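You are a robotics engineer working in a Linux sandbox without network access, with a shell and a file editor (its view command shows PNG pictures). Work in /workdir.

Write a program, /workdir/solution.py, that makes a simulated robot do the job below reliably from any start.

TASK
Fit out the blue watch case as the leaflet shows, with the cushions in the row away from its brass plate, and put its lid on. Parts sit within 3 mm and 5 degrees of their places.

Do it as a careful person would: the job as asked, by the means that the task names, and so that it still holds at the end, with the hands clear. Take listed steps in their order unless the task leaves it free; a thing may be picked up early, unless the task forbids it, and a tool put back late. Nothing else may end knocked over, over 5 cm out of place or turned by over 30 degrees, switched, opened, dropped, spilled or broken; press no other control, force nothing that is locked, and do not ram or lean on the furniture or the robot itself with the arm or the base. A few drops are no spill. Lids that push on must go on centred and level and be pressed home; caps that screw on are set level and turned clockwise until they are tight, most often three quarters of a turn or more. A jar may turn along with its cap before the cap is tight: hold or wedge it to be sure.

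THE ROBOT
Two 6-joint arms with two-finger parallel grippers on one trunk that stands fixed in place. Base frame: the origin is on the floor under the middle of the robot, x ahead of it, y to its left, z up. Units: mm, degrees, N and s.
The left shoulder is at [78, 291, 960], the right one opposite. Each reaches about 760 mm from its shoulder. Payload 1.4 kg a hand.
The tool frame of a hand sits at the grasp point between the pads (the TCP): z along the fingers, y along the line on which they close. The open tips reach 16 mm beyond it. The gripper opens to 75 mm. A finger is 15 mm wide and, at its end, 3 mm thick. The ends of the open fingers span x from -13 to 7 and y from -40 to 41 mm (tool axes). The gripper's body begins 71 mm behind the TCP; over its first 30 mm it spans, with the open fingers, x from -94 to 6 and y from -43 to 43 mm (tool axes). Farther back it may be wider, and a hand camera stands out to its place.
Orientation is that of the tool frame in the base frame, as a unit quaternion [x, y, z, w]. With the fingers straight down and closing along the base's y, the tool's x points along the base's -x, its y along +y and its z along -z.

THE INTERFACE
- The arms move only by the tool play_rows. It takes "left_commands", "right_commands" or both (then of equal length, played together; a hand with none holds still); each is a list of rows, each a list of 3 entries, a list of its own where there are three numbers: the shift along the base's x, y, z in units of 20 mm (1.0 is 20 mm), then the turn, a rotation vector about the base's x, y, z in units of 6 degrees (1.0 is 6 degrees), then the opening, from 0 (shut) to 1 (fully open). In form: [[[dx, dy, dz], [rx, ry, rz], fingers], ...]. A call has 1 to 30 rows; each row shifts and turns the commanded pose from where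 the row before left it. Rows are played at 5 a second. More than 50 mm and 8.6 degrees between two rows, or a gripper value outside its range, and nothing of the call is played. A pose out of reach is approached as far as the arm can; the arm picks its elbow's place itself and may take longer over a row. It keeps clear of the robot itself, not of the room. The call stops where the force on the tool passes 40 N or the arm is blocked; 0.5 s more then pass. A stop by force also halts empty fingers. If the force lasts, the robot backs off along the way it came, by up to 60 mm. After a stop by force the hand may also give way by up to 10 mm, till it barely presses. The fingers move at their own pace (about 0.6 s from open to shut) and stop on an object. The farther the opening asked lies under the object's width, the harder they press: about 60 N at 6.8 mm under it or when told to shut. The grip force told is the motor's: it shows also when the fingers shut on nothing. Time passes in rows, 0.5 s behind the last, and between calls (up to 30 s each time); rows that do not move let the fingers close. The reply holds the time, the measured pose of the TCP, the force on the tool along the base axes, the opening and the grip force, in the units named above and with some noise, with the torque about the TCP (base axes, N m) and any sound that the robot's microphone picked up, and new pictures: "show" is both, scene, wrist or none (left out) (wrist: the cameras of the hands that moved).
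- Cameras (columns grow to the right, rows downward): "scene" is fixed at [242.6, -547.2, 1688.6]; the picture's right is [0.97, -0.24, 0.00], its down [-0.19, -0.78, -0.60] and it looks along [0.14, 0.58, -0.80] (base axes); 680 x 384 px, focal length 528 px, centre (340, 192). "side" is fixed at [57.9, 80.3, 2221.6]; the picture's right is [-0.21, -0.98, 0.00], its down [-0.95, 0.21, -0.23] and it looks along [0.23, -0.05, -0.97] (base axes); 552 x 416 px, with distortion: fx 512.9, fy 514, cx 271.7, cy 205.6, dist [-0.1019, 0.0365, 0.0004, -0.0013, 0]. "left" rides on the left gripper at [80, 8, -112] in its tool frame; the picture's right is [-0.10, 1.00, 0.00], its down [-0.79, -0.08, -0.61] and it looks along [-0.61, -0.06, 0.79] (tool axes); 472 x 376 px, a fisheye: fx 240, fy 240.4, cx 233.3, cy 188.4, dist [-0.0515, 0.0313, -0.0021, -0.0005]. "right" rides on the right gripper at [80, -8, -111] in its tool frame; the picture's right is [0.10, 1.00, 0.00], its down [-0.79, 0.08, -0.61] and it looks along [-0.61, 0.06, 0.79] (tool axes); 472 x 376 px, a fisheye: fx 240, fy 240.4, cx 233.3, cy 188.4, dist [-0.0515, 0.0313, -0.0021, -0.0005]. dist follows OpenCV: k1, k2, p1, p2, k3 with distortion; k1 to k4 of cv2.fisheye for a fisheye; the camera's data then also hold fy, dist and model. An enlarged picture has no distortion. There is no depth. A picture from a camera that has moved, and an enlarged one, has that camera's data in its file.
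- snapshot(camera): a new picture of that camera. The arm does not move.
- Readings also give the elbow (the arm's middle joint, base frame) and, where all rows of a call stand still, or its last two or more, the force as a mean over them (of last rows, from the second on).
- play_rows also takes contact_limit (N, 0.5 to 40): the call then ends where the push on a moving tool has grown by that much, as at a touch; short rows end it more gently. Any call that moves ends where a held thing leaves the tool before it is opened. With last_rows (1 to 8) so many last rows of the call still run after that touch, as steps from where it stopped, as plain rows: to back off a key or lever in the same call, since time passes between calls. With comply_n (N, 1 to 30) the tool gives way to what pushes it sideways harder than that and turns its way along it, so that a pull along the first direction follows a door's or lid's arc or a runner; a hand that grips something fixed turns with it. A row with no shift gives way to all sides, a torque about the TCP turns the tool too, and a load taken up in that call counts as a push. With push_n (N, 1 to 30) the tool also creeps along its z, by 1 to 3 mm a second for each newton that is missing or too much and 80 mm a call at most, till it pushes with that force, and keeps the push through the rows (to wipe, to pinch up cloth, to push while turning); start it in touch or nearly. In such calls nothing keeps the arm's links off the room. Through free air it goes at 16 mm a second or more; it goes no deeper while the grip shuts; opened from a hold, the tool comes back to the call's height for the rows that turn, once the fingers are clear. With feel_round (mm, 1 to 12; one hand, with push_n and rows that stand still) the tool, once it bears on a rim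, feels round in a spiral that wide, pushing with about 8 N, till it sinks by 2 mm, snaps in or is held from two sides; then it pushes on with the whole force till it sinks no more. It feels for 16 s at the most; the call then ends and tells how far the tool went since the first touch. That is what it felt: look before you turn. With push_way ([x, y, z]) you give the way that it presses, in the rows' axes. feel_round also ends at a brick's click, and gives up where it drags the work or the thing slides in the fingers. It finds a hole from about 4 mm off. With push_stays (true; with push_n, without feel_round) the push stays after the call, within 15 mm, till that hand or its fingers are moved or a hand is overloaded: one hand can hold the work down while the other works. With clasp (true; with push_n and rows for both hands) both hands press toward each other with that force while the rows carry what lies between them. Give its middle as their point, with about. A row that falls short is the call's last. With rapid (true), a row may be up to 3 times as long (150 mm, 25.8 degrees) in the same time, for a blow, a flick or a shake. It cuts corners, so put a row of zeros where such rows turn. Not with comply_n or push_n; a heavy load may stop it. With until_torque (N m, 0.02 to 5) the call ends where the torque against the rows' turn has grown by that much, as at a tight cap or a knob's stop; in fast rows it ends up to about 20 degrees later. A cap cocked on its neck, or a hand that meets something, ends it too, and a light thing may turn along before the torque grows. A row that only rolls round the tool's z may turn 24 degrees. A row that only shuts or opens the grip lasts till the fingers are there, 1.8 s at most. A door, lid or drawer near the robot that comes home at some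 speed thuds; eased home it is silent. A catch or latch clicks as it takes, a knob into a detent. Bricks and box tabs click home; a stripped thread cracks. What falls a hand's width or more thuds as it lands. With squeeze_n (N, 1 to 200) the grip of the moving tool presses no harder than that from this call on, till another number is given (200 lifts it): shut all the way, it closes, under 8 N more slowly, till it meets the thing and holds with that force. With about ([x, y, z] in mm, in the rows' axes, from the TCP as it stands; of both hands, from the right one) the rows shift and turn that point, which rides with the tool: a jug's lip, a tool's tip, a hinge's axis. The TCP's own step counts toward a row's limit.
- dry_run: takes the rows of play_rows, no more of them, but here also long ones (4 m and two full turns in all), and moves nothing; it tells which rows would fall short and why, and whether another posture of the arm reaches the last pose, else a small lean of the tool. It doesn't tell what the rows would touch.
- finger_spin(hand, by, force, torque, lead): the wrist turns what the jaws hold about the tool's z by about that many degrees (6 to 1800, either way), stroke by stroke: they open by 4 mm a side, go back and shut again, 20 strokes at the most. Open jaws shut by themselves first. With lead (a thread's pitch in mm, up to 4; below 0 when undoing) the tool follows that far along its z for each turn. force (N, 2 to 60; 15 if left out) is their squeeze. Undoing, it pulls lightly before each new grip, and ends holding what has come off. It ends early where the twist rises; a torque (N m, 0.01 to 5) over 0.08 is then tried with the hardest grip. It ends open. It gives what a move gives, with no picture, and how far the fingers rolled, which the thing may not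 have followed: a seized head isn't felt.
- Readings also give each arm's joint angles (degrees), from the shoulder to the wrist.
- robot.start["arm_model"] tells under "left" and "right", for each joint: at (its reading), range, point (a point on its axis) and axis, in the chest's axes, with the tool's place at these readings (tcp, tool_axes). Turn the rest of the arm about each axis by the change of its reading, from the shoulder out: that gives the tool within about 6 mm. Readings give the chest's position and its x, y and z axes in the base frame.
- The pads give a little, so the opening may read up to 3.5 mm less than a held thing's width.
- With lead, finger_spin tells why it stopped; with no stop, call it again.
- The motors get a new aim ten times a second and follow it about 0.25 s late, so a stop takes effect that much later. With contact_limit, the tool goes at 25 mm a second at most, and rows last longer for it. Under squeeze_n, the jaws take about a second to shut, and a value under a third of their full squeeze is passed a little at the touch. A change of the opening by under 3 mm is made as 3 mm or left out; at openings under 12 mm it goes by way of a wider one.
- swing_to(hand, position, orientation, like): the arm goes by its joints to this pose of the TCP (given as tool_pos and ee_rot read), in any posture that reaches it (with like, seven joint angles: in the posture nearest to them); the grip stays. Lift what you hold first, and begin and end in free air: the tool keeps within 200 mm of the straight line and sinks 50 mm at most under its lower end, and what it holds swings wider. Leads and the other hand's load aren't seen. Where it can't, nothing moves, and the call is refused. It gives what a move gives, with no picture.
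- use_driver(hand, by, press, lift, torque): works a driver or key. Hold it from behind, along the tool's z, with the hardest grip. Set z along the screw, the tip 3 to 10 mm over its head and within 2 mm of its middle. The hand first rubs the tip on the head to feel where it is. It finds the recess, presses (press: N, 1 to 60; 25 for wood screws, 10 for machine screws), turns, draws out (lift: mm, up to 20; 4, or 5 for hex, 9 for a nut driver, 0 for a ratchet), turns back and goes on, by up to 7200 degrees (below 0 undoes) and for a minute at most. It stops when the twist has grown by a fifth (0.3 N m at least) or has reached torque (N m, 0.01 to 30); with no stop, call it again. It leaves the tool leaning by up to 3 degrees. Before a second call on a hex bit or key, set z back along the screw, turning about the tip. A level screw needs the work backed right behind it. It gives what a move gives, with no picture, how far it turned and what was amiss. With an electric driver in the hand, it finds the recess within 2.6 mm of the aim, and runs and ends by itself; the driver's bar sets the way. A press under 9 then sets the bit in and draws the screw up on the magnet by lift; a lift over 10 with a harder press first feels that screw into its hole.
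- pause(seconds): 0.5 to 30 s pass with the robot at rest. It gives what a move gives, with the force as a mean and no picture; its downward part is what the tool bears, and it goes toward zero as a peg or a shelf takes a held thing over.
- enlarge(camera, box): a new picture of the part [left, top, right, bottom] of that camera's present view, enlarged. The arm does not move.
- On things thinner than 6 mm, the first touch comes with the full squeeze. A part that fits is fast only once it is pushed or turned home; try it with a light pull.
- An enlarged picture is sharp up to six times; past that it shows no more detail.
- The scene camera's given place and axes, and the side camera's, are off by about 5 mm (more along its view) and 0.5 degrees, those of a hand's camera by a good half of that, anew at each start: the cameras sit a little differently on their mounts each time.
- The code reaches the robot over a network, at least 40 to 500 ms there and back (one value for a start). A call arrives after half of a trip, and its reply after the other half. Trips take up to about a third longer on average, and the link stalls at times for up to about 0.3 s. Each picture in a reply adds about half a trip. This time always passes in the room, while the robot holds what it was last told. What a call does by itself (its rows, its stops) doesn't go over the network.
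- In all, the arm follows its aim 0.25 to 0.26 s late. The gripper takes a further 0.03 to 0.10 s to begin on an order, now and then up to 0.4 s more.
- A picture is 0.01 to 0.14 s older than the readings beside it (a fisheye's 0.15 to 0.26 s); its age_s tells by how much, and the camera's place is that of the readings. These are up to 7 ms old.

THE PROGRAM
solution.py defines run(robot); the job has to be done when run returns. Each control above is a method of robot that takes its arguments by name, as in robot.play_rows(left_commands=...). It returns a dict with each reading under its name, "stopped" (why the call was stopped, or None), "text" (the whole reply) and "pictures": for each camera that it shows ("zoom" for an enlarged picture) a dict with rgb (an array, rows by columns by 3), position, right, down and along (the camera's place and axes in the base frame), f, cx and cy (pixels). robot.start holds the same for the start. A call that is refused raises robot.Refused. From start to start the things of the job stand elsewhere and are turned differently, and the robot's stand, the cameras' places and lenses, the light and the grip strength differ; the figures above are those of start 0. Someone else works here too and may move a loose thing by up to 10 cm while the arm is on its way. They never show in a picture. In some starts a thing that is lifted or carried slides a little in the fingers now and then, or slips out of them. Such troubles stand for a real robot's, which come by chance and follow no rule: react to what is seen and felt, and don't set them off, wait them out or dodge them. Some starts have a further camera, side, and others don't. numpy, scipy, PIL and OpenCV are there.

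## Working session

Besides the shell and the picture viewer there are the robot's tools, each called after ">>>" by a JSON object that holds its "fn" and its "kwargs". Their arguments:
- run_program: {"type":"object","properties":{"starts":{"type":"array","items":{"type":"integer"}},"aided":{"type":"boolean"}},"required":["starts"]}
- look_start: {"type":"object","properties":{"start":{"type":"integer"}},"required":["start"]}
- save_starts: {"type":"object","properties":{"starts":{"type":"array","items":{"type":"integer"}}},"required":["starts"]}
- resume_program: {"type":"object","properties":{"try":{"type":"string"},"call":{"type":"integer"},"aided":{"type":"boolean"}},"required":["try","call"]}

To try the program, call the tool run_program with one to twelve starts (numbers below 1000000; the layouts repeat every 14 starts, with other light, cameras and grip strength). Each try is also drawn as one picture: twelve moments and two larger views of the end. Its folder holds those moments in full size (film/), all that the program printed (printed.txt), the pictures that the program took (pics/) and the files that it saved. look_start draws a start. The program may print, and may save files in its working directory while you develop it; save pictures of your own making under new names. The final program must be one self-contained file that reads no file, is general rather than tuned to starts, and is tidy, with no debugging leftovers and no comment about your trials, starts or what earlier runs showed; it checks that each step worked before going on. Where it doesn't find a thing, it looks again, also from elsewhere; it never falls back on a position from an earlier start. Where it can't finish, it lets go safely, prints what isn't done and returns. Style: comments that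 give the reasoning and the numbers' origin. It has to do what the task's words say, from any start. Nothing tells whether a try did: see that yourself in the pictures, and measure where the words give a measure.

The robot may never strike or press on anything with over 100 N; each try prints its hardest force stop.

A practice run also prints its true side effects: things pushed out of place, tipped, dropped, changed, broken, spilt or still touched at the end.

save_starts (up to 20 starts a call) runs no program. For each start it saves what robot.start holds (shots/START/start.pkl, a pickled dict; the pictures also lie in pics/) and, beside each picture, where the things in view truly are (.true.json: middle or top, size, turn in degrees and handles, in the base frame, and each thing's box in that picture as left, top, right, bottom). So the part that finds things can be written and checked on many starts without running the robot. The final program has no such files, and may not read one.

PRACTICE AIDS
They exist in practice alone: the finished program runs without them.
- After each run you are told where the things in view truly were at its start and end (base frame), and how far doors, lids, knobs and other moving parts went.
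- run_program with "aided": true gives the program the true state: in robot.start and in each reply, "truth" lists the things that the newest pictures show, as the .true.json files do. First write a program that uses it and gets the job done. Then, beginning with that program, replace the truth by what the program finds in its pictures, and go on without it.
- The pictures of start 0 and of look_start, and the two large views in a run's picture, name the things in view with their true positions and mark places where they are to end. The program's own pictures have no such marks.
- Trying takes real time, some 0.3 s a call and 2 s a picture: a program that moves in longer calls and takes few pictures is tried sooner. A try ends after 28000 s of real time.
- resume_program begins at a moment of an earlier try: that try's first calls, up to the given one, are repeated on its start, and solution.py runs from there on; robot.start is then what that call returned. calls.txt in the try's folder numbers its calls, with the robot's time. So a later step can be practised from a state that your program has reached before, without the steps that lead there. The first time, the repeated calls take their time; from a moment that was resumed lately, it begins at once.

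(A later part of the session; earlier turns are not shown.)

```bash
cd /workdir && cat src/vis.py src/world.py
```

```text
from shapes import *
# ------------------------------------------------------------------------------------------------
# Seeing: the edges of the shapes are matched to colour steps in a hand camera's picture
# ------------------------------------------------------------------------------------------------

# Colours are compared as logarithms, so that exposure and colour cast drop out of a step. The
# features are brightness and two hues; hue counts for more, as shadows change brightness.
TO_FEATURES = np.array([[1 / 3, 1 / 3, 1 / 3], [1.2, 0, -1.2], [-1.0, 2.0, -1.0]], np.float32).T
LIT = 0.3       # faces whose normal points up by more than this count as level
DARK = 12.0     # added before the logarithm, or the grain would swamp the hue of dark pixels


def features(rgb):
    return np.log(np.asarray(rgb, np.float32) + DARK) @ TO_FEATURES


def expected_colour(paint, normals):
    """The light comes from above: upright faces are less than half as bright as level ones."""
    shade = np.where(normals[:, 2] > LIT, 1.0, 0.46)
    return features(np.array(list(COLOURS.values()))[paint] * shade[:, None])


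def sample(image, uv):
    uv = np.asarray(uv, np.float32)
    return cv2.remap(image, uv[..., 0], uv[..., 1], cv2.INTER_LINEAR, borderMode=cv2.BORDER_REPLICATE)


def camera_pose(data):
    axes = np.array([data['right'], data['down'], data['along']]).T
    return pose(data['position'], Rotation.from_matrix(axes).as_matrix())


class Picture:
    """A fisheye picture, and the hand whose camera took it."""

    def __init__(self, data, hand):
        self.hand = hand
        self.rgb = np.asarray(data['rgb'], np.float32)
        self.size = np.array(self.rgb.shape[1::-1])
        self.focal = np.array([data['f'], data['fy']])
        self.middle = np.array([data['cx'], data['cy']]) - 0.5      # counted from the first pixel's middle
        self.lens = np.r_[data['dist'][::-1], 1]

    @property
    def camera(self):
        return self.hand.T @ self.hand.mount

    def pixels(self, points):
        """Where points of the base frame show, and whether they are in the picture at all."""
        local = apply(inv(self.camera), points)
        off = norm(local[..., :2]) + 1e-9
        angle = np.arctan2(off, local[..., 2])
        uv = self.middle + self.focal * local[..., :2] * (angle * np.polyval(self.lens, angle ** 2) / off)[..., None]
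        in_circle = angle < 1.0     # the lens's image circle ends at about 60 degrees
        return uv, in_circle & (uv > 3).all(-1) & (uv < self.size - 4).all(-1)

    def rays(self, uv):
        xy = (uv - self.middle) / self.focal
        angle = radius = norm(xy) + 1e-9
        for _ in range(6):
            angle = radius / np.polyval(self.lens, angle ** 2)
        return np.c_[xy * (np.sin(angle) / radius)[:, None], np.cos(angle)] @ self.camera[:3, :3].T


def cast(eye, rays, bodies):
    """What each ray meets first: how far off, which body (-1 for none), its paint and its normal."""
    depth = (TABLE_Z + MAT - 0.01 - eye[2]) / np.minimum(rays[:, 2], -1e-3)
    owner, paint, normal = np.full(len(rays), -1), np.zeros(len(rays), int), np.tile(UP, (len(rays), 1))
    for index, body in enumerate(bodies):
        T = body.T
        origin, ways = apply(inv(T), eye), rays @ T[:3, :3]
        for solid in body.shape.solids:
            to = solid.centre - origin
            tangent = to @ to - solid.radius ** 2
            near = np.flatnonzero(ways @ to > (np.sqrt(tangent) if tangent > 0 else -np.inf))
            if not len(near):
                continue
            rate = ways[near] @ solid.planes[:, :3].T
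            t = -(solid.planes[:, :3] @ origin + solid.planes[:, 3]) / np.where(abs(rate) < 1e-9, 1e-9, rate)
            entries = np.where(rate <= -1e-9, t, -np.inf)
            enter, leave = entries.max(1), np.where(rate > -1e-9, t, np.inf).min(1)
            hit = (enter < leave) & (enter > 0) & (enter < depth[near])
            found = near[hit]
            depth[found], owner[found], paint[found] = enter[hit], index, solid.paint
            normal[found] = solid.planes[entries[hit].argmax(1), :3] @ T[:3, :3].T
    return depth, owner, paint, normal


def edge_points(picture, body):
    """Points on those edges of a body that could show, with their directions and how crisp they are."""
    edges, T = body.shape.edges, body.T
    eye = apply(inv(T), picture.camera[:3, 3])
    facing = np.einsum('ekj,ej->ek', edges[:, 2:], eye - edges[:, 0]) > 0
    outline = facing[:, 0] != facing[:, 1]
    crease = dot(edges[:, 2], edges[:, 3]) < 0.75
    lit = edges[:, 2:] @ T[2, :3] > LIT         # on a rounded face the light fades about here
    chosen = outline | facing.all(1) & (crease | (lit[:, 0] != lit[:, 1]))
    a, b = edges[chosen, 0], edges[chosen, 1]
    length = np.arccos(np.clip(dot(unit(a - eye), unit(b - eye)), -1, 1)) * picture.focal[0]
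    ends = np.cumsum(length)
    at = np.arange(1.0, ends[-1], np.clip(ends[-1] / 80, 2.5, 5))       # every few pixels
    which = np.searchsorted(ends, at)
    X = b[which] + ((ends[which] - at) / length[which])[:, None] * (a - b)[which]
    return apply(T, X), unit(b - a)[which] @ T[:3, :3].T, np.where(outline | crease, 1, 0.3)[chosen][which]


class Lines:
    """Short search lines across the visible edges of the matched bodies."""

    def __init__(self, picture, bodies, matched):
        self.picture = picture
        parts = [edge_points(picture, body) for body in matched]
        owner = np.repeat([bodies.index(body) for body in matched], [len(part[0]) for part in parts])
        X, way, crisp = map(np.concatenate, zip(*parts))
        X[:, 2] = np.where(abs(X[:, 2] - TABLE_Z) < MAT, TABLE_Z + MAT, X[:, 2])
        uv, inside = picture.pixels(X)
        owner, X, way, crisp, uv = (each[inside] for each in (owner, X, way, crisp, uv))
        slope = np.stack([picture.pixels(X + 0.05 * axis)[0] - uv for axis in np.eye(3)], 2) / 0.05
        along = unit(np.einsum('nij,nj->ni', slope, way))
        across = along[:, ::-1] * [1, -1]

        # Five rays for each point: is it hidden, what lies on its two sides, is another edge close by?
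        eye, offsets = picture.camera[:3, 3], np.array([-2.4, -0.4, 0, 0.4, 2.4])
        spots = uv[:, None] + offsets[:, None] * across[:, None]
        depth, met, paint, normal = cast(eye, picture.rays(spots.reshape(-1, 2)), bodies)
        depth, met = depth.reshape(-1, 5), met.reshape(-1, 5)
        colour = expected_colour(paint, normal).reshape(-1, 5, 3)
        own = norm(colour[:, 3] - colour[:, 1])
        other = norm(colour[:, 0] - colour[:, 1]) + norm(colour[:, 4] - colour[:, 3])
        keep = ((depth[:, 2] > norm(X - eye) - 0.4) & (met[:, [1, 3]] == owner[:, None]).any(1)
                & (own > 0.12) & (norm(colour[:, 4] - colour[:, 0]) > 0.12))
        self.owner, self.X, self.uv = owner[keep], X[keep], uv[keep]
        self.along, self.across = along[keep], across[keep]
        self.colour, self.bare = colour[keep][:, [0, 4]], met[keep][:, [0, 4]] < 0
        self.gradient = np.einsum('ni,nij->nj', across, slope)[keep]
        self.clean = (crisp * np.minimum(own / 0.5, 1) / (1 + (2.0 * other / (own + 0.1)) ** 2))[keep]

    def jacobian(self, T):
        """Pixels across each edge for a twist of its points about the origin of T."""
        return np.c_[self.gradient, np.cross(self.X - T[:3, 3], self.gradient) * np.pi / 180]

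    def scan(self, reach):
        """Score each pixel along the lines: does the colour step there as it should at that edge?"""
        self.reach = int(reach) + 2
        steps = np.arange(-self.reach - 3, self.reach + 4.0)
        spots = self.uv[:, None] + steps[:, None] * self.across[:, None]
        rgb = np.mean([sample(self.picture.rgb, spots + k * self.along[:, None]) for k in (-1.6, -0.8, 0, 0.8, 1.6)], 0)
        step = gaussian_filter1d(features(rgb), 1.0, axis=1, order=1)[:, 3:-3] * 3.3
        size = norm(step)
        self.score = np.zeros(size.shape)
        for ground in ('mat', 'wood', 'paper'):     # what no shape covers is one of these
            sides = np.where(self.bare[..., None], features(COLOURS[ground]), self.colour)
            wanted = sides[:, 1] - sides[:, 0]
            along = np.maximum(dot(step, unit(wanted)[:, None]), 0)
            full = np.clip(0.45 * norm(wanted), 0.12, 0.4)[:, None]
            self.score = np.maximum(self.score, along / (size + 0.02) * np.minimum(along / full, 1))
        # A step's place is taken from the plain pixel values, in which the blur is symmetric.
        # Where only the hue should step, shadows would mislead, so the hue alone counts.
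        wanted = self.colour[:, 1] - self.colour[:, 0]
        hue = dot(gaussian_filter1d(features(rgb)[..., 1:], 1.0, axis=1, order=1), wanted[:, None, 1:])
        by_hue = (abs(wanted[:, :1]) < 0.2) & (norm(wanted[:, 1:])[:, None] > 0.25)
        plain = np.where(by_hue, abs(hue) * 100, norm(gaussian_filter1d(rgb, 0.8, axis=1, order=1)))
        left, mid, right = plain[:, 2:-4], plain[:, 3:-3], plain[:, 4:-2]
        self.peak = (mid > left) & (mid >= right)
        self.place = steps[3:-3] + np.clip(0.5 * (left - right) / np.minimum(left - 2 * mid + right, -1e-6), -0.5, 0.5)

    def nearest(self, shift, spread):
        """For each line the best step near the given shift: its place and its score."""
        worth = self.peak * self.score * np.exp(-0.5 * ((self.place - shift[:, None]) / spread) ** 2)
        best, rows = worth.argmax(1), np.arange(len(worth))
        return self.place[rows, best], self.score[rows, best] * (worth[rows, best] > 0.02)

    def search(self, J, rng):
        """The unknowns (of unit spread) that put most edges on steps, by sampling ever more narrowly."""
        some = rng.permutation(len(J))[:300]
        score, J = self.score[some], J[some]
        mean = best = np.zeros(J.shape[1])
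        cover, starts = np.eye(J.shape[1]) * 1.5, np.arange(len(J)) * score.shape[1]
        for _ in range(6):
            width = np.sqrt(np.mean(dot(J @ cover, J)))
            soft = gaussian_filter1d(score, np.clip(0.2 * width, 0.6, 3.0), axis=1, mode='constant')
            soft[:, [0, -1]] = 0
            soft /= max(np.percentile(soft.max(1), 80), 1e-3)
            trial = np.vstack([best, rng.multivariate_normal(mean, cover, 200 * J.shape[1])])
            index = np.clip(np.rint(trial @ J.T).astype(int) + self.reach, 0, score.shape[1] - 1)
            merit = soft.ravel()[index + starts].mean(1) - 0.004 * dot(trial, trial)
            elite = trial[np.argsort(-merit)[:25]]
            best, mean = elite[0], elite[:12].mean(0)
            cover = 1.3 * np.cov(elite.T) + 0.03 * cover
        return best
from vis import *
from kin import *
# ------------------------------------------------------------------------------------------------
# The world: one Kalman filter holds where every thing is and how each hand's readings err
# ------------------------------------------------------------------------------------------------


class Node:
    """Something with a pose on its parent. Its unknowns are a twist along the parent's axes."""

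    def __init__(self, kind, local=None, parent=None, unknowns=6):
        self.kind, self.shape = kind, SHAPES.get(kind)
        self.local, self.parent = local, parent
        self.unknowns, self.slot = unknowns, slice(0, 0)

    @property
    def T(self):
        return self.local if self.parent is None else self.parent.T @ self.local

    def line(self):
        """Itself and everything that it rides on."""
        return [self] + (self.parent.line() if self.parent else [])

    def basis(self):
        """The twist along the base's axes that each unknown causes."""
        return np.kron(np.eye(2), self.parent.T[:3, :3]) if self.parent else np.eye(6)

    def correct(self, change):
        self.local = nudged(self.local, change)


class Hand(Node):
    """Where a hand truly is: its reading plus an error that is learnt from its camera's pictures."""

    # Spreads of the error's parts, from the robot's description: a rest that changes from posture to
    # posture, the six joints' zeros, sag in four joints, the camera's mount, the arm's foot.
    REST = np.array([1.2] * 3 + [0.4] * 3)
    SPREADS = np.r_[REST, 0.5, 1, 1, 2, 2, 2, 1, 1, 2, 2, [3] * 3, [1] * 3, [3] * 3]

    def __init__(self, side, read, camera):
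        super().__init__(side, read, unknowns=len(self.SPREADS))
        self.mount, self.error = inv(read) @ camera, np.zeros(self.unknowns)
        self.jaws = Node('jaws', np.eye(4), self)
        self.fingers = [Node(kind, np.eye(4), self.jaws, 0) for kind in ('finger -', 'finger +')]
        self.palm = Node('palm', np.eye(4), self.jaws, 0)
        self.set_reading(read)

    def effects(self, read):
        """For readings: the twist of the tool that each unknown causes."""
        points, axes = (np.stack(np.broadcast_arrays(*each), -2) for each in posture(self.kind, read)[:2])
        joints = np.concatenate([np.cross(axes, read[..., None, :3, 3] - points) * np.pi / 180, axes], -1)
        load = dot(np.cross(apply(read, np.array([[-44, 0, -110]])) - points, -UP), axes) / 300     # the hand's weight
        mount = np.swapaxes(np.kron(np.eye(2), read[..., :3, :3]), -1, -2)
        shifts = np.broadcast_to(np.eye(6), mount.shape)
        parts = [shifts, joints, (joints * load[..., None])[..., 1:5, :], mount, shifts[..., :3, :]]
        return np.swapaxes(np.concatenate(parts, -2), -1, -2)

    def set_reading(self, read):
        self.read, self.effect = read, self.effects(read)
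        self.correct(0)

    def set_gap(self, gap):
        self.gap = gap
        for finger, side in zip(self.fingers, both(1)):
            finger.local = pose([0, side * gap / 2, 0])

    def basis(self):
        return self.effect

    def correct(self, change):
        self.error = self.error + change
        self.local = nudged(self.read, self.effect @ self.error)

    def reading_for(self, jaws, rounds=3):
        """What the arm has to read for its jaws to be at those poses."""
        read = wanted = jaws @ inv(self.jaws.local)
        for _ in range(rounds):
            read = nudged(wanted, -self.effects(read) @ self.error)
        return read

    def spare(self, jaws):
        """The reach that is left at those poses of the jaws. Only near cases are worked out exactly."""
        spare = posture(self.kind, jaws)[2]
        near = (spare > -20) & (spare < 60)
        if near.any():
            spare[near] = posture(self.kind, self.reading_for(jaws[near], 1))[2]
        return spare


class World:
    def __init__(self, hands, things):
        self.hands, self.things = hands, things
        self.nodes = hands + [hand.jaws for hand in hands] + things
        ends = np.cumsum([node.unknowns for node in self.nodes])
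        for node, end in zip(self.nodes, ends):
            node.slot = slice(end - node.unknowns, end)
        self.cover = np.eye(ends[-1]) * 1e-4
        for hand in hands:
            self.loosen(hand, Hand.SPREADS)
            self.loosen(hand.jaws, [3] * 3 + [0.3] * 3)     # the camera sits this far off its given place
        self.rng = np.random.default_rng(0)

    def known(self):
        return [thing for thing in self.things if all(node.local is not None for node in thing.line())]

    def family(self, node):
        """The node and the things that ride on it."""
        return [thing for thing in self.known() if node in thing.line()]

    def bodies(self, hand):
        return self.known() + hand.fingers + [hand.palm]

    def loosen(self, node, spreads):
        self.cover[node.slot, node.slot] += np.diag(np.square(spreads))

    def set(self, thing, T, parent, spreads):
        """Put a thing at a pose, on a new parent, and forget what was known of it."""
        thing.parent, thing.local = parent, T if parent is None else inv(parent.T) @ T
        self.cover[thing.slot] = self.cover[:, thing.slot] = 0
        self.loosen(thing, np.maximum(spreads, 0.01))

    def tie(self, thing, picture):
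        """A thing that was placed by a picture shares that hand's error, sliding on the table along its ray."""
        hand, at = picture.hand, thing.T[:3, 3]
        ray, effect = at - picture.camera[:3, 3], hand.basis()
        shift = effect[:3] + np.cross(effect[3:].T, at - hand.T[:3, 3]).T * np.pi / 180
        twist = np.vstack([shift - np.outer(ray / ray[2], shift[2]), np.outer(UP, effect[5])])
        link = np.eye(len(self.cover))
        link[thing.slot, hand.slot] = twist
        self.cover = link @ self.cover @ link.T

    def moved(self, hand, read):
        """A new reading. The rest of the hand's error is a new one after some 150 mm of travel."""
        way = twist_to(hand.read, read)
        kept = np.exp(-(norm(way[:3]) + 3 * norm(way[3:])) / 150)
        rest = slice(hand.slot.start, hand.slot.start + 6)
        self.cover[rest] *= kept
        self.cover[:, rest] *= kept
        self.cover[rest, rest] += np.diag((1 - kept ** 2) * Hand.REST ** 2)
        hand.error = hand.error * np.r_[[kept] * 6, np.ones(hand.unknowns - 6)]
        hand.set_reading(read)

    def save(self):
        return self.cover.copy(), [dict(vars(node)) for node in self.nodes]

    def restore(self, saved):
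        self.cover = saved[0].copy()
        for node, state in zip(self.nodes, saved[1]):
            vars(node).update(state)

    def jacobian(self, lines, bodies):
        """Pixels across each line for every unknown: what carries the body, less what carries the camera."""
        J = np.zeros((len(lines.X), len(self.cover)))
        for node in self.nodes:
            sign = np.array([node in body.line() for body in bodies])[lines.owner] - 1.0 * (node is lines.picture.hand)
            if sign.any():
                J[:, node.slot] = sign[:, None] * lines.jacobian(node.T) @ node.basis()
        return J

    def fit(self, picture, matched):
        """Bring the edges of these bodies onto the picture; the filter shares out the corrections."""
        bodies, root = self.bodies(picture.hand), np.linalg.cholesky(self.cover)
        total, information, narrowing = np.zeros(len(root)), np.eye(len(root)), 1.0
        for stage in range(4):
            lines = Lines(picture, bodies, matched)
            if len(lines.X) < 8:
                break
            J = self.jacobian(lines, bodies) @ root
            width = narrowing * np.percentile(norm(J), 80)
            if stage < 2 and width > 1.0:
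                # Too unsure to take the nearest steps: search the six ways in which it is most unsure.
                lines.scan(min(3 * width, 50))
                ways = np.linalg.svd(J, full_matrices=False)[2][:6].T * narrowing
                step = ways @ lines.search(J @ ways, self.rng)
                narrowing = 0.25
            else:
                lines.scan(4)
                step, information = self.refine(lines, bodies, J, -total)
                narrowing = 0.0
            total += step
            for node in self.nodes:
                if node.local is not None:
                    node.correct((root @ step)[node.slot])
            if narrowing == 0 and abs(J @ step).max() < 0.7:
                break
        self.cover = root @ np.linalg.solve(information, root.T)

    @staticmethod
    def refine(lines, bodies, J, prior):
        """Robust least squares. A body that mostly misses its steps is not there, and gets no say."""
        step = np.zeros(len(prior))
        trust = np.array([0.2 if body.unknowns == 0 else 1.0 for body in bodies])   # the fingers' shape is rough
        for spread in (2.0, 1.5, 1.2, 1.2):
            place, score = lines.nearest(J @ step, spread)
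            weight = score * lines.clean / (1 + ((place - J @ step) / (0.5 * spread)) ** 2)
            held, offered = (np.bincount(lines.owner, w, len(bodies)) for w in (weight, lines.clean))
            # Errors along one body's edges are alike, so more than 80 points tell no more.
            say = trust * np.clip(held / (offered + 1e-9) / 0.3, 0, 1) ** 2 / (1 + held / 80)
            weight *= say[lines.owner] / 0.5 ** 2       # a step is placed to half a pixel
            information = J.T @ (J * weight[:, None]) + np.eye(len(prior))
            step = np.linalg.solve(information, J.T @ (weight * place) + prior)
        return step, information

    def match(self, picture, matched):
        """The share of these bodies' visible edge points that lie on fitting steps, and their number."""
        lines = Lines(picture, self.bodies(picture.hand), matched)
        if len(lines.X) < 8:
            return 0.0, 0.0
        lines.scan(2)
        place, score = lines.nearest(np.zeros(len(lines.X)), 1.2)
        return np.average((score > 0.25) & (abs(place) < 1.2), weights=lines.clean), lines.clean.sum()
```

```bash
cd /workdir && cat src/find.py devwrap.py exp2.py; cat rep2.py; ls runs/015_start4 | head -80
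```

```text
from world import *
# ------------------------------------------------------------------------------------------------
# Finding a thing whose place is unknown: colour proposes places, the edges decide
# ------------------------------------------------------------------------------------------------

CELL = 3.0      # mm, of the plan view
PLAN = np.stack(np.meshgrid(np.arange(150, 960, CELL), np.arange(-560, 720, CELL), indexing='ij'), 2)
SYMMETRY = {'pad': 90, 'coffer': 90, 'holder': 360}     # the others look alike after half a turn
FOUND = 0.65    # share of fitting edges; a right pose gives about 0.8, a wrong one under 0.5


def on_plan(picture, image, height):
    """An image laid out on the level plane at that height above the table."""
    uv, inside = picture.pixels(np.dstack([PLAN, np.full(PLAN.shape[:2], TABLE_Z + height)]))
    return sample(image, uv), inside


class Colours:
    """A picture's colours, balanced on the cutting mat, and which of its pixels show the hand."""

    def __init__(self, picture):
        self.picture, hand = picture, picture.hand
        uv = np.stack(np.meshgrid(*map(np.arange, picture.size // 2)), 2) * 2.0
        owner = cast(picture.camera[:3, 3], picture.rays(uv.reshape(-1, 2)), hand.fingers + [hand.palm])[1]
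        self.free = cv2.resize((owner < 0).reshape(uv.shape[:2]).astype(np.float32), tuple(picture.size))
        smooth = cv2.GaussianBlur(picture.rgb, (0, 0), 0.7)
        seen, inside = on_plan(picture, np.dstack([smooth, self.free]), 0)
        table = seen[inside & (seen[..., 3] > 0.5) & (PLAN[..., 0] > 280) & (PLAN[..., 0] < 700), :3]
        mat = np.array(COLOURS['mat'], float)
        for _ in range(8):      # the commonest colour near the mat's
            weight = np.exp(-0.5 * norm((features(table) - features(mat)) / [0.25, 0.12, 0.06]) ** 2)
            mat = (weight @ table + mat) / (weight.sum() + 1)
        self.features = features(smooth * (COLOURS['mat'] / mat))
        ground = sum(np.exp(-0.5 * norm((self.features - features(COLOURS[paint])) / spread) ** 2)
                     for paint, spread in (('mat', [0.3, 0.06, 0.04]), ('wood', [0.3, 0.12, 0.08])))
        seen, inside = on_plan(picture, np.dstack([ground, self.free]), 0)
        self.ground = (inside & (seen > [0.4, 0.5]).all(2)).astype(np.float32)

    def likeness(self, paint, seen=None):
        """From 0 to 1: could the pixels show that paint, in shade or light, in glare or blurred with the mat?"""
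        seen = self.features if seen is None else seen
        top = np.array(COLOURS[PAINTS[paint]], float)
        misses = [norm((seen - look) / np.r_[0.25, [0.07 + 0.2 * norm(look[1:])] * 2])
                  for look in features([0.46 * top, 0.7 * top, top, top + 50, 0.6 * top + 35])]
        return np.exp(-0.5 * np.min(misses, 0) ** 2).astype(np.float32)

    def shown(self, family):
        """The share of these things that lies in the picture and is not behind the hand."""
        spread = np.array(corners(*[(0.1, 0.3, 0.5, 0.7, 0.9)] * 3))
        points = [apply(thing.T, thing.shape.low + spread * (thing.shape.high - thing.shape.low)) for thing in family]
        uv, inside = self.picture.pixels(np.array(points))
        return np.mean(sample(self.free, uv) * inside)

    def agreement(self, world, family):
        """How well the pixels that these things should cover have their colours."""
        picture, bodies = self.picture, world.bodies(self.picture.hand)
        uv = picture.pixels(np.vstack([apply(thing.T, thing.shape.points) for thing in family]))[0]
        uv = world.rng.uniform(*np.clip([uv.min(0), uv.max(0)], 0, picture.size - 1), (500, 2))
        _, owner, paint, _ = cast(picture.camera[:3, 3], picture.rays(uv), bodies)
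        own = np.isin(owner, [bodies.index(thing) for thing in family])
        seen = sample(self.features, uv[None])[0]
        return sum(self.likeness(p, seen[own & (paint == p)]).sum() for p in set(paint[own])) / (own.sum() + 1)


def proposals(colours, family, turns):
    """Likely places (x, y, yaw) of a family that now stands at the origin, by its colours from above."""
    points = np.vstack([apply(thing.T, thing.shape.points) for thing in family])
    half = int(norm(points[:, :2]).max() / CELL) + 6
    grid = np.stack(np.meshgrid(*[np.arange(-3 * half - 1, 3 * half + 2) * CELL / 3] * 2, indexing='ij'), 2)
    eye = UP * 20000
    spots = np.dstack([grid, np.full(grid.shape[:2], TABLE_Z + 20)]).reshape(-1, 3)
    paints = cast(eye, unit(spots - eye), family)[2].reshape(grid.shape[:2])
    window = maximum_filter(paints > 0, 29)
    contrast, filled = np.zeros((2, len(turns)) + PLAN.shape[:2], np.float32)

    def matched(plan, kernel, yaw):
        turned = cv2.warpAffine(kernel, cv2.getRotationMatrix2D((3 * half + 1,) * 2, yaw, 1), kernel.shape)
        coarse = cv2.resize(turned, (2 * half + 1,) * 2, interpolation=cv2.INTER_AREA) * 9
        return cv2.filter2D(plan, -1, coarse, borderType=cv2.BORDER_CONSTANT)

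    for paint in np.unique(paints[paints > 0]):
        # A painted solid is seen with its sides, so it is looked for somewhat under its top.
        highest = max((apply(thing.T, solid.points)[:, 2] for thing in family for solid in thing.shape.solids
                       if solid.paint == paint), key=np.max)
        plan, inside = on_plan(colours.picture, np.dstack([colours.likeness(paint), colours.free]),
                               0.7 * highest.max() + 0.3 * highest.min() - TABLE_Z)
        plan = np.where(inside & (plan[..., 1] > 0.5), plan[..., 0], 0.2)     # what is hidden may be either
        painted = paints == paint
        around = window & ~maximum_filter(painted, 9)
        for k, yaw in enumerate(turns):
            filled[k] += matched(plan, painted / np.count_nonzero(paints), yaw)
            if PAINTS[paint] != 'grey':     # which is too like the mat to stand out
                contrast[k] += matched(plan, painted / painted.sum() - around / around.sum(), yaw)
    score = contrast * filled ** 2
    best = score.max(0) * (cv2.blur(colours.ground, (2 * half + 15,) * 2) > 0.15)      # on the table only
    peaks = np.argwhere((best == maximum_filter(best, 11)) & (best > max(0.02, 0.15 * best.max())))
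    return [(*PLAN[i, j], turns[score[:, i, j].argmax()]) for i, j in sorted(peaks, key=lambda at: -best[tuple(at)])]


def level(shift, turn):
    """Spreads for a thing that rests on something level."""
    return np.array([shift, shift, 0.1, 0.1, 0.1, turn])


def find(world, colours, thing):
    """Look for a thing all over the picture, and enter it if it is there."""
    picture, period = colours.picture, SYMMETRY.get(thing.kind, 180)
    before = world.save()
    taken = [other.T[:2, 3] for other in world.known() if other.kind == thing.kind]
    thing.parent, thing.local = None, pose(UP * TABLE_Z)
    family = world.family(thing)
    small = thing.shape.high[:2].max() < 40
    places = [place for place in proposals(colours, family, range(0, period, 10))
              if all(norm(place[:2] - other) > 20 for other in taken)]
    best, state = FOUND, before
    for x, y, yaw in places[:8]:
        # The colours tell little about a small thing's turn, or which way round the holder stands.
        for turn in range(0, period, 45 if small else 180):
            world.restore(before)
            world.set(thing, pose([x, y, TABLE_Z], yaw=yaw + turn), None, level(5, 12) if small else level(7, 4))
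            world.tie(thing, picture)
            if colours.shown(family) < 0.7:
                continue
            world.fit(picture, family)
            share, count = world.match(picture, family)
            if share > best and count > (15 if small else 50) and colours.agreement(world, family) > 0.35:
                best, state = share, world.save()
        if state is not before:
            break
    world.restore(state)
    return state is not before


# ---- development only
import pickle, time, os, sys, traceback, glob
np.set_printoptions(precision=1, suppress=True, linewidth=200)
_LOG = open('dbg.txt', 'a', buffering=1)
class _Robot:
    def __init__(s, robot, n=0):
        s.r, s.n, s.start, s.Refused, s.t = robot, n, robot.start, robot.Refused, robot.start.get('t', 0); s.calls = []; s.last = robot.start
    def __getattr__(s, name):
        if name.startswith('__'): raise AttributeError(name)
        def call(**kw):
            s.n += 1
            r = getattr(s.r, name)(**kw)
            s.t = r.get('t', s.t)
            if name != 'snapshot': s.last = r
            s.calls.append((s.n, name, kw, {k: v for k, v in r.items() if k != 'pictures'}))
            if r.get('stopped'): dbg('STOPPED', r['stopped'])
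            for line in r.get('text', '').split('\n'):
                if 'sound' in line.lower() or 'heard' in line.lower(): dbg('SOUND', line)
            return r
        return call
    def __reduce__(s): return (_get_robot, ())
def _get_robot(): return _R
def dbg(*a):
    print(f'{_R.n:4d} {_R.t:6.1f}', *[round(float(x), 2) if isinstance(x, (float, np.floating)) else tuple(round(float(y), 2) for y in x) if isinstance(x, tuple) else x for x in a], file=_LOG)
def dbg_force(arm):
    return np.array(_R.last.get(arm.side + '_mean force', _R.last[arm.side + '_ft_force']))
def dbg_move(m):
    dbg('=== MOVE', m.thing.kind, m.hand.kind, 'lean', round(np.degrees(np.arccos(-m.local[2, 2]))), 'seat', m.seat, 'cost', m.cost, 'from', m.thing.T[:3, 3], 'to', m.goal[:3, 3], 'wall', round(time.time() - _T0))
def dbg_look(job, arm):
    W, pic = job.world, job.picture
    im = cv2.resize(pic.rgb[..., ::-1].astype(np.uint8), None, fx=2, fy=2, interpolation=cv2.INTER_CUBIC)
    B = W.bodies(pic.hand); L = Lines(pic, B, B[:-1])
    if len(L.uv):
        L.scan(3); pl, w = L.nearest(np.zeros(len(L.uv)), 1.5)
        for uv, p, ww in zip(L.uv, pl, w):
            c = (0, 255, 0) if ww > 0.25 and abs(p) < 0.6 else (0, 255, 255) if ww > 0.25 and abs(p) < 1.2 else (0, 0, 255)
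            cv2.circle(im, tuple(np.rint(((uv + .5) * 2 - .5) * 16).astype(int)), 14, c, -1, cv2.LINE_AA, 4)
    cv2.imwrite(f'o{_R.n:04d}.jpg', im, [1, 88])
def dbg_checkpoint(job, tag=''):
    keep = job.__dict__.pop('picture', None), job.__dict__.pop('colours', None)
    shapes = [(n, n.shape) for n in job.world.nodes + [f for h in job.world.hands for f in h.fingers + [h.palm]]]
    for n, _ in shapes: n.shape = None
    with open(f'ck{_R.n:04d}.pkl', 'wb') as f: _Pickler(f).dump(job)
    for n, s in shapes: n.shape = s
    job.picture, job.colours = keep
    pickle.dump(_R.calls, open('calls.pkl', 'wb'))
    dbg('checkpoint', tag)
    if STOP_AFTER is not None and len(job.seated) >= STOP_AFTER: raise SystemExit
class _Pickler(pickle.Pickler):
    def persistent_id(s, o):
        if isinstance(o, type) and globals().get(o.__name__) is o and o.__module__ == Job.__module__: return o.__name__
        if isinstance(o, _Robot): return '_R'
class _Unpickler(pickle.Unpickler):
    def persistent_load(s, name): return globals()[name]
def run(robot):
    global _R, _T0
    _R, _T0 = _Robot(robot), time.time()
    try:
        if RESUME:
            _R.n = int(RESUME[-8:-4]); job = _Unpickler(open(RESUME, 'rb')).load()
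            for n in job.world.nodes + [f for h in job.world.hands for f in h.fingers + [h.palm]]: n.shape = SHAPES.get(n.kind)
        else:
            job = Job(_R)
        job.run()
    except SystemExit:
        pass
    except BaseException:
        dbg(traceback.format_exc()); print(traceback.format_exc()[-600:])
    dbg('END wall', round(time.time() - _T0))
    pickle.dump(_R.calls, open('calls.pkl', 'wb'))

def zoom(job, tag):
    d = _R.start['pictures']['scene']
    P = apply(inv(camera_pose(d)), apply(job.case.T, np.array(corners(both(135), both(70), (0, 60)))))
    uv = P[:, :2] / P[:, 2:] * d['f'] + [d['cx'], d['cy']]
    size = d['rgb'].shape[1::-1]
    r = _R.enlarge(camera='scene', box=[int(x) for x in (*np.clip(uv.min(0), 0, size), *np.clip(uv.max(0), 0, size))])
    cv2.imwrite(f'z{_R.n:04d}.jpg', np.asarray(r['pictures']['zoom']['rgb'])[..., ::-1])

def _seat(self, arm, move):
    thing, world = move.thing, self.world
    self.travel(arm, arm.jaws_for(self.case.T @ raised(move.goal, RIM + 28 - move.goal[2, 3])))
    self.look(arm)
    for bias in [(0,0,0),(0,2.5,0),(0,-2.5,0),(2,0,0),(-2,0,0),(0,0,0.7),(0,0,-0.7),(0,0,0),(0,0,0)]:
        goal = nudged(move.goal, np.array([bias[0], bias[1], 0, 0, 0, bias[2]]))
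        fit = Fitting(self.case, arm, goal)
        dbg('BIAS', bias, fit.low)
        arm.go(fit.jaws(RIM + 13, 0, 1))
        self.look(arm)
        arm.go(fit.jaws(41, 0, 1), SLOW / 2)
        dbg('  lined', twist_to(fit.jaws(41, 0, 1), arm.hand.jaws.T))
        def heights():
            P = apply(inv(self.case.T) @ thing.T, fit.foot); s = P @ fit.low
            return P[s > 0, 2].mean(), P[s < 0, 2].mean()
        slid, what, entered, h = 0, 'first', False, 41
        poses = [fit.jaws(h, 0, 1)] * 3
        for k in range(7):
            t0 = _R.t
            arm.press(poses, 3)
            lo, hi = heights()
            dbg('  push', what, round(lo), round(hi), 'slid', slid, twist_to(fit.target(lo, 0, 1), inv(self.case.T) @ thing.T), dbg_force(arm), 'dt', _R.t - t0)
            if bias == (0,0,0) and k == 0: dbg(_R.last['text'])
            if hi < 25 and lo < 12:
                entered = True; break
            sh = np.arange(1, 15) / 14; wv = np.sin(2 * np.pi * sh); s0 = slid
            if lo > 32.5: what, aside, swung = 'sway', 6, 0
            elif lo > 25.5: what, aside, swung, slid = 'draw', 0, 0, slid - 2.5
            else: what, aside, swung, slid = 'swing', 0, 4.5, slid + (3.5 if what != 'swing' else 1)
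            poses = [fit.jaws(lo, s0 + (slid - s0) * min(2 * s, 1), 1, aside * w, swung * w) for s, w in zip(sh, wv)]
        if entered:
            arm.press([fit.jaws(6, slid, 1 - s) for s in np.linspace(0, 1, 6)], 3)
        else: zoom(self, '')
        world.loosen(self.case, level(4, 1))
        self.look(arm)
        fit = Fitting(self.case, arm, move.goal)
        dbg('  down', entered, fit.offset())
        arm.go(raised(arm.hand.jaws.T, 55 - fit.offset()[2]))
        world.loosen(self.case, level(2, 0.5))
        self.look(arm)
    raise SystemExit
Job.seat = _seat
import sys,re,glob
for d in sorted(glob.glob(f'/workdir/runs/{sys.argv[1]}*')):
    print('#####',d.split('/')[-1]); out=''
    for l in open(d+'/dbg.txt'):
        l=re.sub(r' +',' ',l.strip()); w=l.split(' ')
        if 'BIAS' in l: out+='\n'+w[0]+' '+' '.join(w[3:6])
        elif 'MOVE' in l: out+='\n'+w[0]+' '+re.sub(r' from.*wall',' w',' '.join(w[4:]))
        elif 'lined' in l: out+=' L'+str([round(float(x)) for x in re.findall(r'-?\d+\.?\d*',l.split('lined')[1])[:3]]).replace(' ','')
        elif 'stage' in l: out+=(' | ' if w[4]=='0' else ',')+str(round(float(l.split('lag')[1].split()[0])))
        elif ' push ' in l: out+=f' {w[3]}:{w[4]}/{w[5]}'
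        elif ' down ' in l: out+=' '+' '.join(w[3:])
        elif ' seated' in l: out+=' S'+' '.join(w[3:])
        elif re.search('TROUBLE|Trouble|Error|lost|STOPPED|SOUND|END',l): out+='\n  !! '+l[:170]
    print(out)
calls.pkl
calls.txt
ck0012.pkl
dbg.txt
film
film.png
o0004.jpg
o0008.jpg
o0012.jpg
o0015.jpg
o0020.jpg
o0024.jpg
o0027.jpg
o0034.jpg
o0037.jpg
o0041.jpg
o0052.jpg
o0055.jpg
o0058.jpg
o0069.jpg
o0072.jpg
o0075.jpg
o0081.jpg
o0084.jpg
o0087.jpg
o0094.jpg
o0097.jpg
o0100.jpg
o0108.jpg
o0111.jpg
o0114.jpg
o0120.jpg
o0123.jpg
o0126.jpg
o0133.jpg
o0136.jpg
o0140.jpg
o0147.jpg
o0150.jpg
pics
printed.txt
solution.py
z0067.jpg
```

```bash
cd /workdir && python3 rep2.py 015; ls runs/015_*/z*.jpg
```

```text
##### 015_start2

9 case left lean 20 seat None cost -16.95 w 29 down at [-2.7 -6.3 0.6 -0.3 0.4 -1.3]
23 long divider left lean 20 seat 0 cost 0.42 w 64
35 (0.0, 0.0, 0.0) L[0,0,0] first:35/49 sway:21/37 swing:21/37 swing:19/37 swing:19/37 swing:19/38 swing:19/37 False [ 0.6 0.1 23.2 0.3 4.6 0. ]
53 (0.0, 2.5, 0.0) L[0,1,-1] first:34/47 sway:29/46 draw:29/45 draw:30/43 draw:30/44 draw:30/44 draw:31/44 False [-10.7 4.2 32.1 0.1 3.3 -0.3]
70 (0.0, -2.5, 0.0)
  !! 73 131.7 lost case [602.9 195.2 740. ] L[1,3,0] first:36/49 sway:35/48 sway:35/48 sway:34/47 sway:34/46 sway:33/46 sway:32/48 False [ 0.2 -5.6 33.9 -0.4 3.1 0.4]
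90 (2.0, 0.0, 0.0) L[-2,0,1] first:36/50 sway:27/40 draw:26/38 draw:26/38 draw:26/38 draw:16/40 swing:14/39 False [-11.2 -3.4 20.9 -1.6 6.3 -0.3]
107 (-2.0, 0.0, 0.0) L[-2,1,-3] first:30/44 draw:16/31 swing:5/21 True [-0.5 -0.2 0.3 -0.4 1. -0. ]
121 (0.0, 0.0, 0.7) L[-1,1,-1] first:35/50 sway:12/30 swing:4/20 True [ 0.1 -0.2 0.5 -0.3 0.8 -0. ]
134 (0.0, 0.0, -0.7) L[0,-1,2] first:36/50 sway:34/48 sway:34/47 sway:33/47 sway:33/46 sway:32/46 draw:31/46 False [ 0.8 -2.1 33.5 -0.4 2.8 -0.6]
151 (0.0, 0.0, 0.0) L[-1,0,1] first:34/48 sway:33/46 sway:32/45 draw:32/46 draw:32/44 draw:32/43 draw:11/34 False [-18.6 0.4 17.1 0.9 5.3 0.4]
169 (0.0, 0.0, 0.0) L[0,0,2] first:35/48 sway:4/18 True [-0.8 -0.1 0.9 -0. 1.7 0.1]
  !! 181 337.1 END wall 782
##### 015_start4

12 long divider left lean 10 seat 0 cost 0.05 w 44
24 (0.0, 0.0, 0.0) L[-1,0,-1] first:32/47 draw:6/20 True [-0.7 0.5 0.6 0.3 -0.2 0.1]
37 (0.0, 2.5, 0.0) L[-1,0,0] first:34/49 sway:13/30 swing:9/29 swing:8/28 swing:8/27 swing:9/26 swing:10/24 True [-5.6 2.4 10.8 0.5 -0.6 -0.7]
55 (0.0, -2.5, 0.0) L[0,1,1] first:36/51 sway:14/28 swing:14/24 swing:13/25 swing:13/27 swing:12/27 swing:12/27 False [-7. -0.2 13.9 0.3 -3.4 0.1]
72 (2.0, 0.0, 0.0) L[0,0,0] first:34/48 sway:12/24 True [-0.5 0.9 11.5 0.4 -1.9 -0.1]
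84 (-2.0, 0.0, 0.0) L[0,0,-1] first:31/45 draw:12/26 swing:12/23 True [-3.4 0.5 11.1 -0. -1.9 0.2]
97 (0.0, 0.0, 0.7) L[-1,1,0] first:33/48 sway:12/26 swing:12/23 True [-1.7 0.2 11.3 0.3 -2.4 0.3]
111 (0.0, 0.0, -0.7) L[-1,1,-1] first:31/46 draw:10/24 True [ 0.4 1.3 11.1 0.6 -1.5 -0.3]
123 (0.0, 0.0, 0.0) L[-1,1,-1] first:34/49 sway:13/25 swing:12/22 True [-4.4 1.1 11. 0.5 -2.2 -0.3]
136 (0.0, 0.0, 0.0) L[-3,2,-2] first:29/43 draw:11/25 swing:11/22 True [-3.1 0.5 11.3 0.2 -2.5 -0.3]
  !! 150 265.9 END wall 646
##### 015_start5

14 case left lean 10 seat None cost -15.24 w 47
  !! 17 38.8 lost case [585.6 110.7 740. ]
  !! 17 38.8 TROUBLE the case has been moved
19 case left lean 28 seat None cost -101.86 w 64 down at [ 2.3 -2.2 0.9 -0.2 -0.7 -0.1]
  !! 32 65.9 lost cushion [747.3 669.5 740. ]
44 long divider left lean 28 seat 0 cost 1.48 w 132
57 (0.0, 0.0, 0.0) L[1,0,2] first:33/49 sway:4/19 True [-0.7 -0.2 1.2 -0.8 1.3 -0. ]
69 (0.0, 2.5, 0.0) L[1,2,0] first:33/49 sway:4/20 True [-0.6 -0.1 0.3 -1.1 1.2 0.1]
82 (0.0, -2.5, 0.0) L[-2,1,-6] first:33/48 sway:33/47 sway:33/46 sway:32/46 draw:32/45 draw:32/45 draw:31/43 False [-1.7 -3.3 32.3 -0.1 2.4 0.4]
100 (2.0, 0.0, 0.0) L[0,-1,2] first:42/56 sway:25/38 swing:23/38 swing:24/39 swing:23/38 swing:23/37 swing:23/37 False [ 8.5 0.3 26. -0.4 2.9 0.1]
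118 (-2.0, 0.0, 0.0) L[-1,1,-2] first:34/48 sway:13/32 swing:11/30 swing:7/27 swing:6/24 True [-0.4 0.5 -0. 0.2 -0.4 0.2]
133 (0.0, 0.0, 0.7) L[0,0,0] first:36/49 sway:15/35 swing:13/33 swing:11/30 swing:10/28 swing:10/27 swing:9/26 False [-1.3 -1.3 14.7 -0.5 5.6 0.4]
150 (0.0, 0.0, -0.7) L[1,0,3] first:36/50 sway:5/20 True [-0.7 0.1 0.2 -0.4 0. -0.2]
165 (0.0, 0.0, 0.0) L[0,0,0] first:33/46 sway:4/20 True [-0.7 0.1 0.2 -0.5 0.3 -0.2]
179 (0.0, 0.0, 0.0) L[-2,1,-2] first:32/47 draw:4/19 True [-1.2 0.1 -1.7 0.2 -0.6 -0.1]
  !! 192 348.5 END wall 751
##### 015_start9

12 case left lean 20 seat None cost -13.07 w 44 down at [ 2.5 4.3 0.4 -0.1 0.1 0.8]
25 long divider right lean 28 seat 0 cost 0.91 w 77
38 (0.0, 0.0, 0.0) L[1,1,3] first:35/49 sway:17/36 swing:15/35 swing:14/35 swing:5/10 True [-0. 0.4 -0.2 -0.7 0.2 -0.3]
54 (0.0, 2.5, 0.0) L[-1,0,2] first:35/50 sway:35/51 sway:34/49 sway:34/49 sway:34/49 sway:34/47 sway:34/48 False [ 2.1 4.1 35.4 0.4 3.1 0. ]
72 (0.0, -2.5, 0.0) L[1,0,0] first:36/52 sway:4/19 True [-0.8 0.5 0.2 0. 0.8 -0.1]
85 (2.0, 0.0, 0.0) L[0,2,3] first:36/49 sway:27/42 draw:26/40 draw:26/39 draw:26/36 draw:25/36 swing:24/37 False [ 1.9 2. 25. 0.3 2.1 -0.8]
102 (-2.0, 0.0, 0.0) L[-2,1,0] first:34/48 sway:12/32 swing:9/31 swing:8/28 swing:8/28 swing:8/27 swing:9/25 False [-5.4 1.2 13.2 0.3 4.5 0.6]
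119 (0.0, 0.0, 0.7) L[-1,0,-1] first:37/53 sway:19/38 swing:17/38 swing:17/38 swing:14/27 swing:12/26 swing:10/25 False [10.9 1. 12.2 -0.7 4.3 0.2]
138 (0.0, 0.0, -0.7) L[-1,0,0] first:33/46 sway:15/36 swing:14/36 swing:15/35 swing:13/25 swing:11/24 True [12.3 -0.3 13.3 -1.4 2.3 -0.5]
154 (0.0, 0.0, 0.0) L[0,0,-1] first:33/47 sway:8/28 swing:8/27 swing:7/26 swing:7/26 swing:7/26 swing:8/24 True [ 8.3 1.1 14.3 -0.1 1.8 0.5]
172 (0.0, 0.0, 0.0) L[-2,0,-2] first:34/50 sway:15/35 swing:15/35 swing:14/34 swing:14/24 swing:10/24 True [ 7.2 1.1 14.5 -0.7 1.7 0.5]
  !! 188 359.4 END wall 814
runs/015_start2/z0048.jpg
runs/015_start2/z0065.jpg
runs/015_start2/z0085.jpg
runs/015_start2/z0102.jpg
runs/015_start2/z0146.jpg
runs/015_start2/z0164.jpg
runs/015_start4/z0067.jpg
runs/015_start5/z0094.jpg
runs/015_start5/z0112.jpg
runs/015_start5/z0145.jpg
runs/015_start9/z0066.jpg
runs/015_start9/z0097.jpg
runs/015_start9/z0114.jpg
runs/015_start9/z0132.jpg
```

View /workdir/start0/pics/000_scene.png

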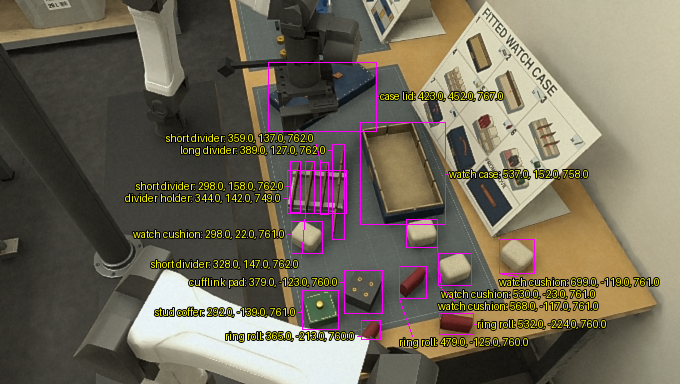

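```bash
cd /workdir && cat ut.py; python3 -c "
import cv2,glob
for f in sorted(glob.glob('runs/015_*/z*.jpg')): print(f, cv2.imread(f).shape)"; python3 ut.py v/m1.png 3 0.8 runs/015_start2/z0048.jpg runs/015_start2/z0065.jpg runs/015_start4/z0067.jpg runs/015_start5/z0112.jpg runs/015_start5/z0145.jpg runs/015_start9/z0114.jpg
```

```text
import numpy as np, cv2
def mont(ims, cols):
    h=max(i.shape[0] for i in ims); w=max(i.shape[1] for i in ims)
    rows=(len(ims)+cols-1)//cols
    M=np.zeros((rows*h,cols*w,3),np.uint8)
    for k,i in enumerate(ims):
        if i.ndim==2: i=cv2.cvtColor(i,cv2.COLOR_GRAY2BGR)
        M[(k//cols)*h:(k//cols)*h+i.shape[0],(k%cols)*w:(k%cols)*w+i.shape[1]]=i
    return M
if __name__=='__main__':
    import sys
    out,cols,scale=sys.argv[1],int(sys.argv[2]),float(sys.argv[3])
    ims=[]
    for f in sys.argv[4:]:
        im=cv2.resize(cv2.imread(f),None,fx=scale,fy=scale,interpolation=cv2.INTER_CUBIC if scale>1 else cv2.INTER_AREA)
        cv2.putText(im,f.split('/')[-1][:-4],(3,14),0,0.5,(0,255,255),1)
        ims.append(im)
    cv2.imwrite(out,mont(ims,cols))
runs/015_start2/z0048.jpg (384, 680, 3)
runs/015_start2/z0065.jpg (384, 680, 3)
runs/015_start2/z0085.jpg (384, 680, 3)
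runs/015_start2/z0102.jpg (384, 680, 3)
runs/015_start2/z0146.jpg (384, 680, 3)
runs/015_start2/z0164.jpg (384, 680, 3)
runs/015_start4/z0067.jpg (384, 680, 3)
runs/015_start5/z0094.jpg (384, 680, 3)
runs/015_start5/z0112.jpg (384, 680, 3)
runs/015_start5/z0145.jpg (384, 680, 3)
runs/015_start9/z0066.jpg (384, 680, 3)
runs/015_start9/z0097.jpg (384, 680, 3)
runs/015_start9/z0114.jpg (384, 680, 3)
runs/015_start9/z0132.jpg (384, 680, 3)
```

View /workdir/v/m1.png

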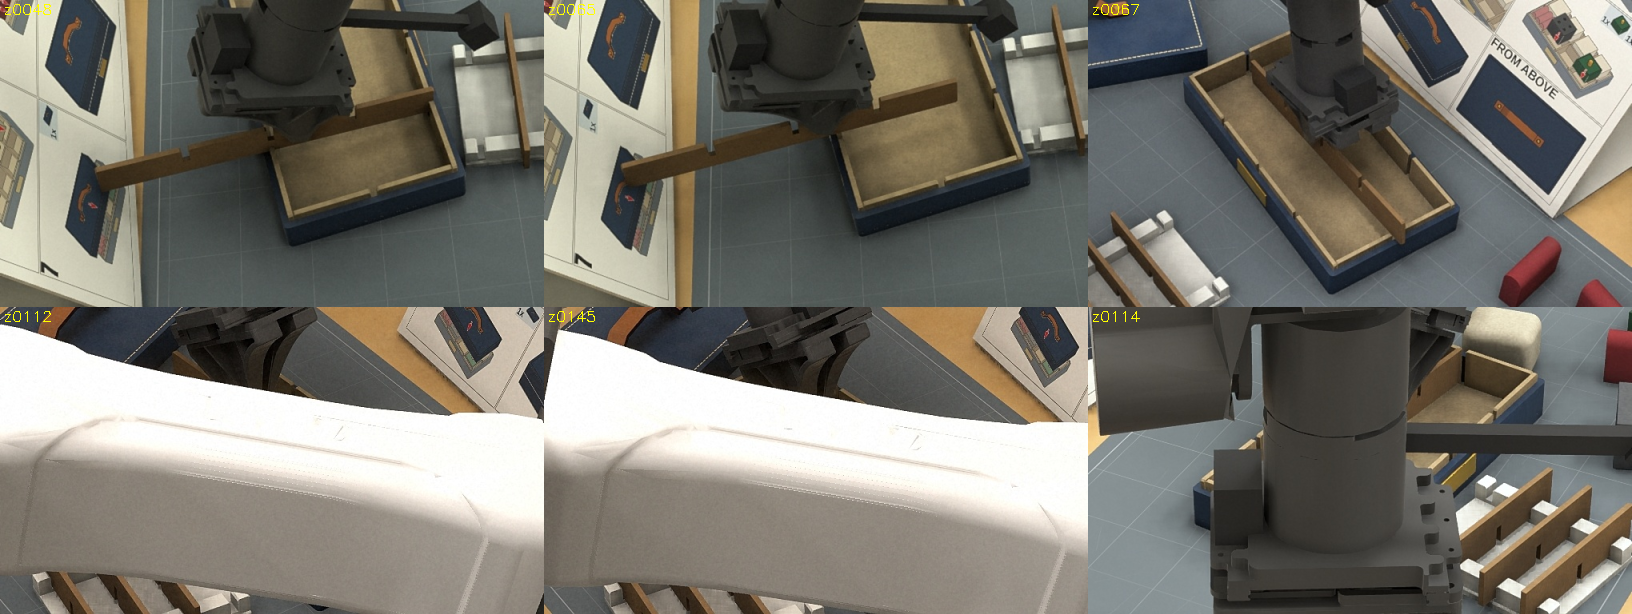

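```bash
cd /workdir && python3 rep.py 015_start2 | head -40; ls runs/015_start2/o*.jpg | head -16 | xargs; python3 ut.py v/m1.png 4 0.45 $(ls runs/015_start2/o*.jpg | head -12)
```

```text
##### 015_start2
 9 18.7 confirm case 0.74 0.48 58.24 (0.51, 54.14)
 9 18.7 checkpoint
 9 18.7 === MOVE case left lean 20 seat None cost -16.95 from [605.5 177.2 740. ] to [602. 194.9 740. ] wall 29
 13 29.2 confirm case 0.9 0.42 316.33 (0.43, 317.22)
 15 32.8 grip error [ 1.4 0.8 0.2 0.2 -0.1 0.3]
 18 35.9 confirm case 0.8 0.57 301.64 (0.58, 302.84)
 18 35.9 gap 8.4 8.5 in hand [ 0.2 -0.6 -2.6 0.3 0.3 -0.1]
 19 39.0 put down at [-2.7 -6.3 0.6 -0.3 0.4 -1.3]
 23 42.8 confirm case 0.94 0.33 269.17 (0.32, 267.5)
 23 42.8 checkpoint
 23 42.8 === MOVE long divider left lean 20 seat 0 cost 0.42 from [448.7 154.8 748. ] to [0. 0. 6.] wall 64
 26 50.7 confirm case 0.82 0.62 270.31 (0.65, 263.6)
 28 54.7 grip error [-0.6 -0.2 -0.8 -0.2 0.1 -0. ]
 31 57.0 confirm case 0.63 0.61 258.26 (0.64, 259.76)
 31 57.0 gap 3.2 4 in hand [ 1.2 0.1 -2.7 -0.6 0.2 -0.1]
 35 64.8 confirm case 0.88 0.4 289.75 (0.4, 281.42)
 35 64.8 BIAS (0.0, 0.0, 0.0) [1. 0. 0.]
 39 69.0 confirm case 0.88 0.38 295.0 (0.39, 305.58)
 39 69.0 confirm cushion 0.7 0.65 19.4 (0.67, 17.1)
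 40 71.0 lined [ 0.3 0. 0.5 -0.1 0.1 0.1]
 41 72.1 push first 35 49 slid 0 [ 0.2 0.6 0.2 0.2 0.1 -0.1] [0.7 0.1 0.5] dt 1.1
 41 72.1 t: 72.1
left_tool_pos: [574.3, 177.7, 803.8]
left_ee_rot: [-0.12, 0.971, 0.01, 0.208]
left_ft_force: [0.6, 0.4, 0.0]
left_mean force: [0.66, 0.14, 0.47]
left_torque: [-0.02, 0.0, 0.03]
left_finger_gap: 3.2
left_gripper_force: 52.1
left_joint angles: [14.3, 53.8, 0.0, 66.9, 37.1, 99.6, 26.6]
left_elbow: [286.1, 242.0, 1115.9]
right_tool_pos: [267.1, -438.6, 979.4]
right_ee_rot: [0.257, 0.966, 0.022, -0.015]
right_ft_force: [-0.6, 0.3, -0.8]
right_mean force: [-0.12, 0.1, 0.19]
right_torque: [0.01, -0.04, 0.02]
right_finger_gap: 75.1
right_gripper_force: 0.0
right_joint angles: [-34.2, 6.8, 0.0, 98.0, 77.7, 88.2, -4.4]
runs/015_start2/o0004.jpg runs/015_start2/o0009.jpg runs/015_start2/o0013.jpg runs/015_start2/o0018.jpg runs/015_start2/o0023.jpg runs/015_start2/o0026.jpg runs/015_start2/o0031.jpg runs/015_start2/o0035.jpg runs/015_start2/o0039.jpg runs/015_start2/o0050.jpg runs/015_start2/o0053.jpg runs/015_start2/o0056.jpg runs/015_start2/o0067.jpg runs/015_start2/o0070.jpg runs/015_start2/o0073.jpg runs/015_start2/o0087.jpgException ignored on flushing sys.stdout:
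BrokenPipeError: [Errno 32] Broken pipe
```

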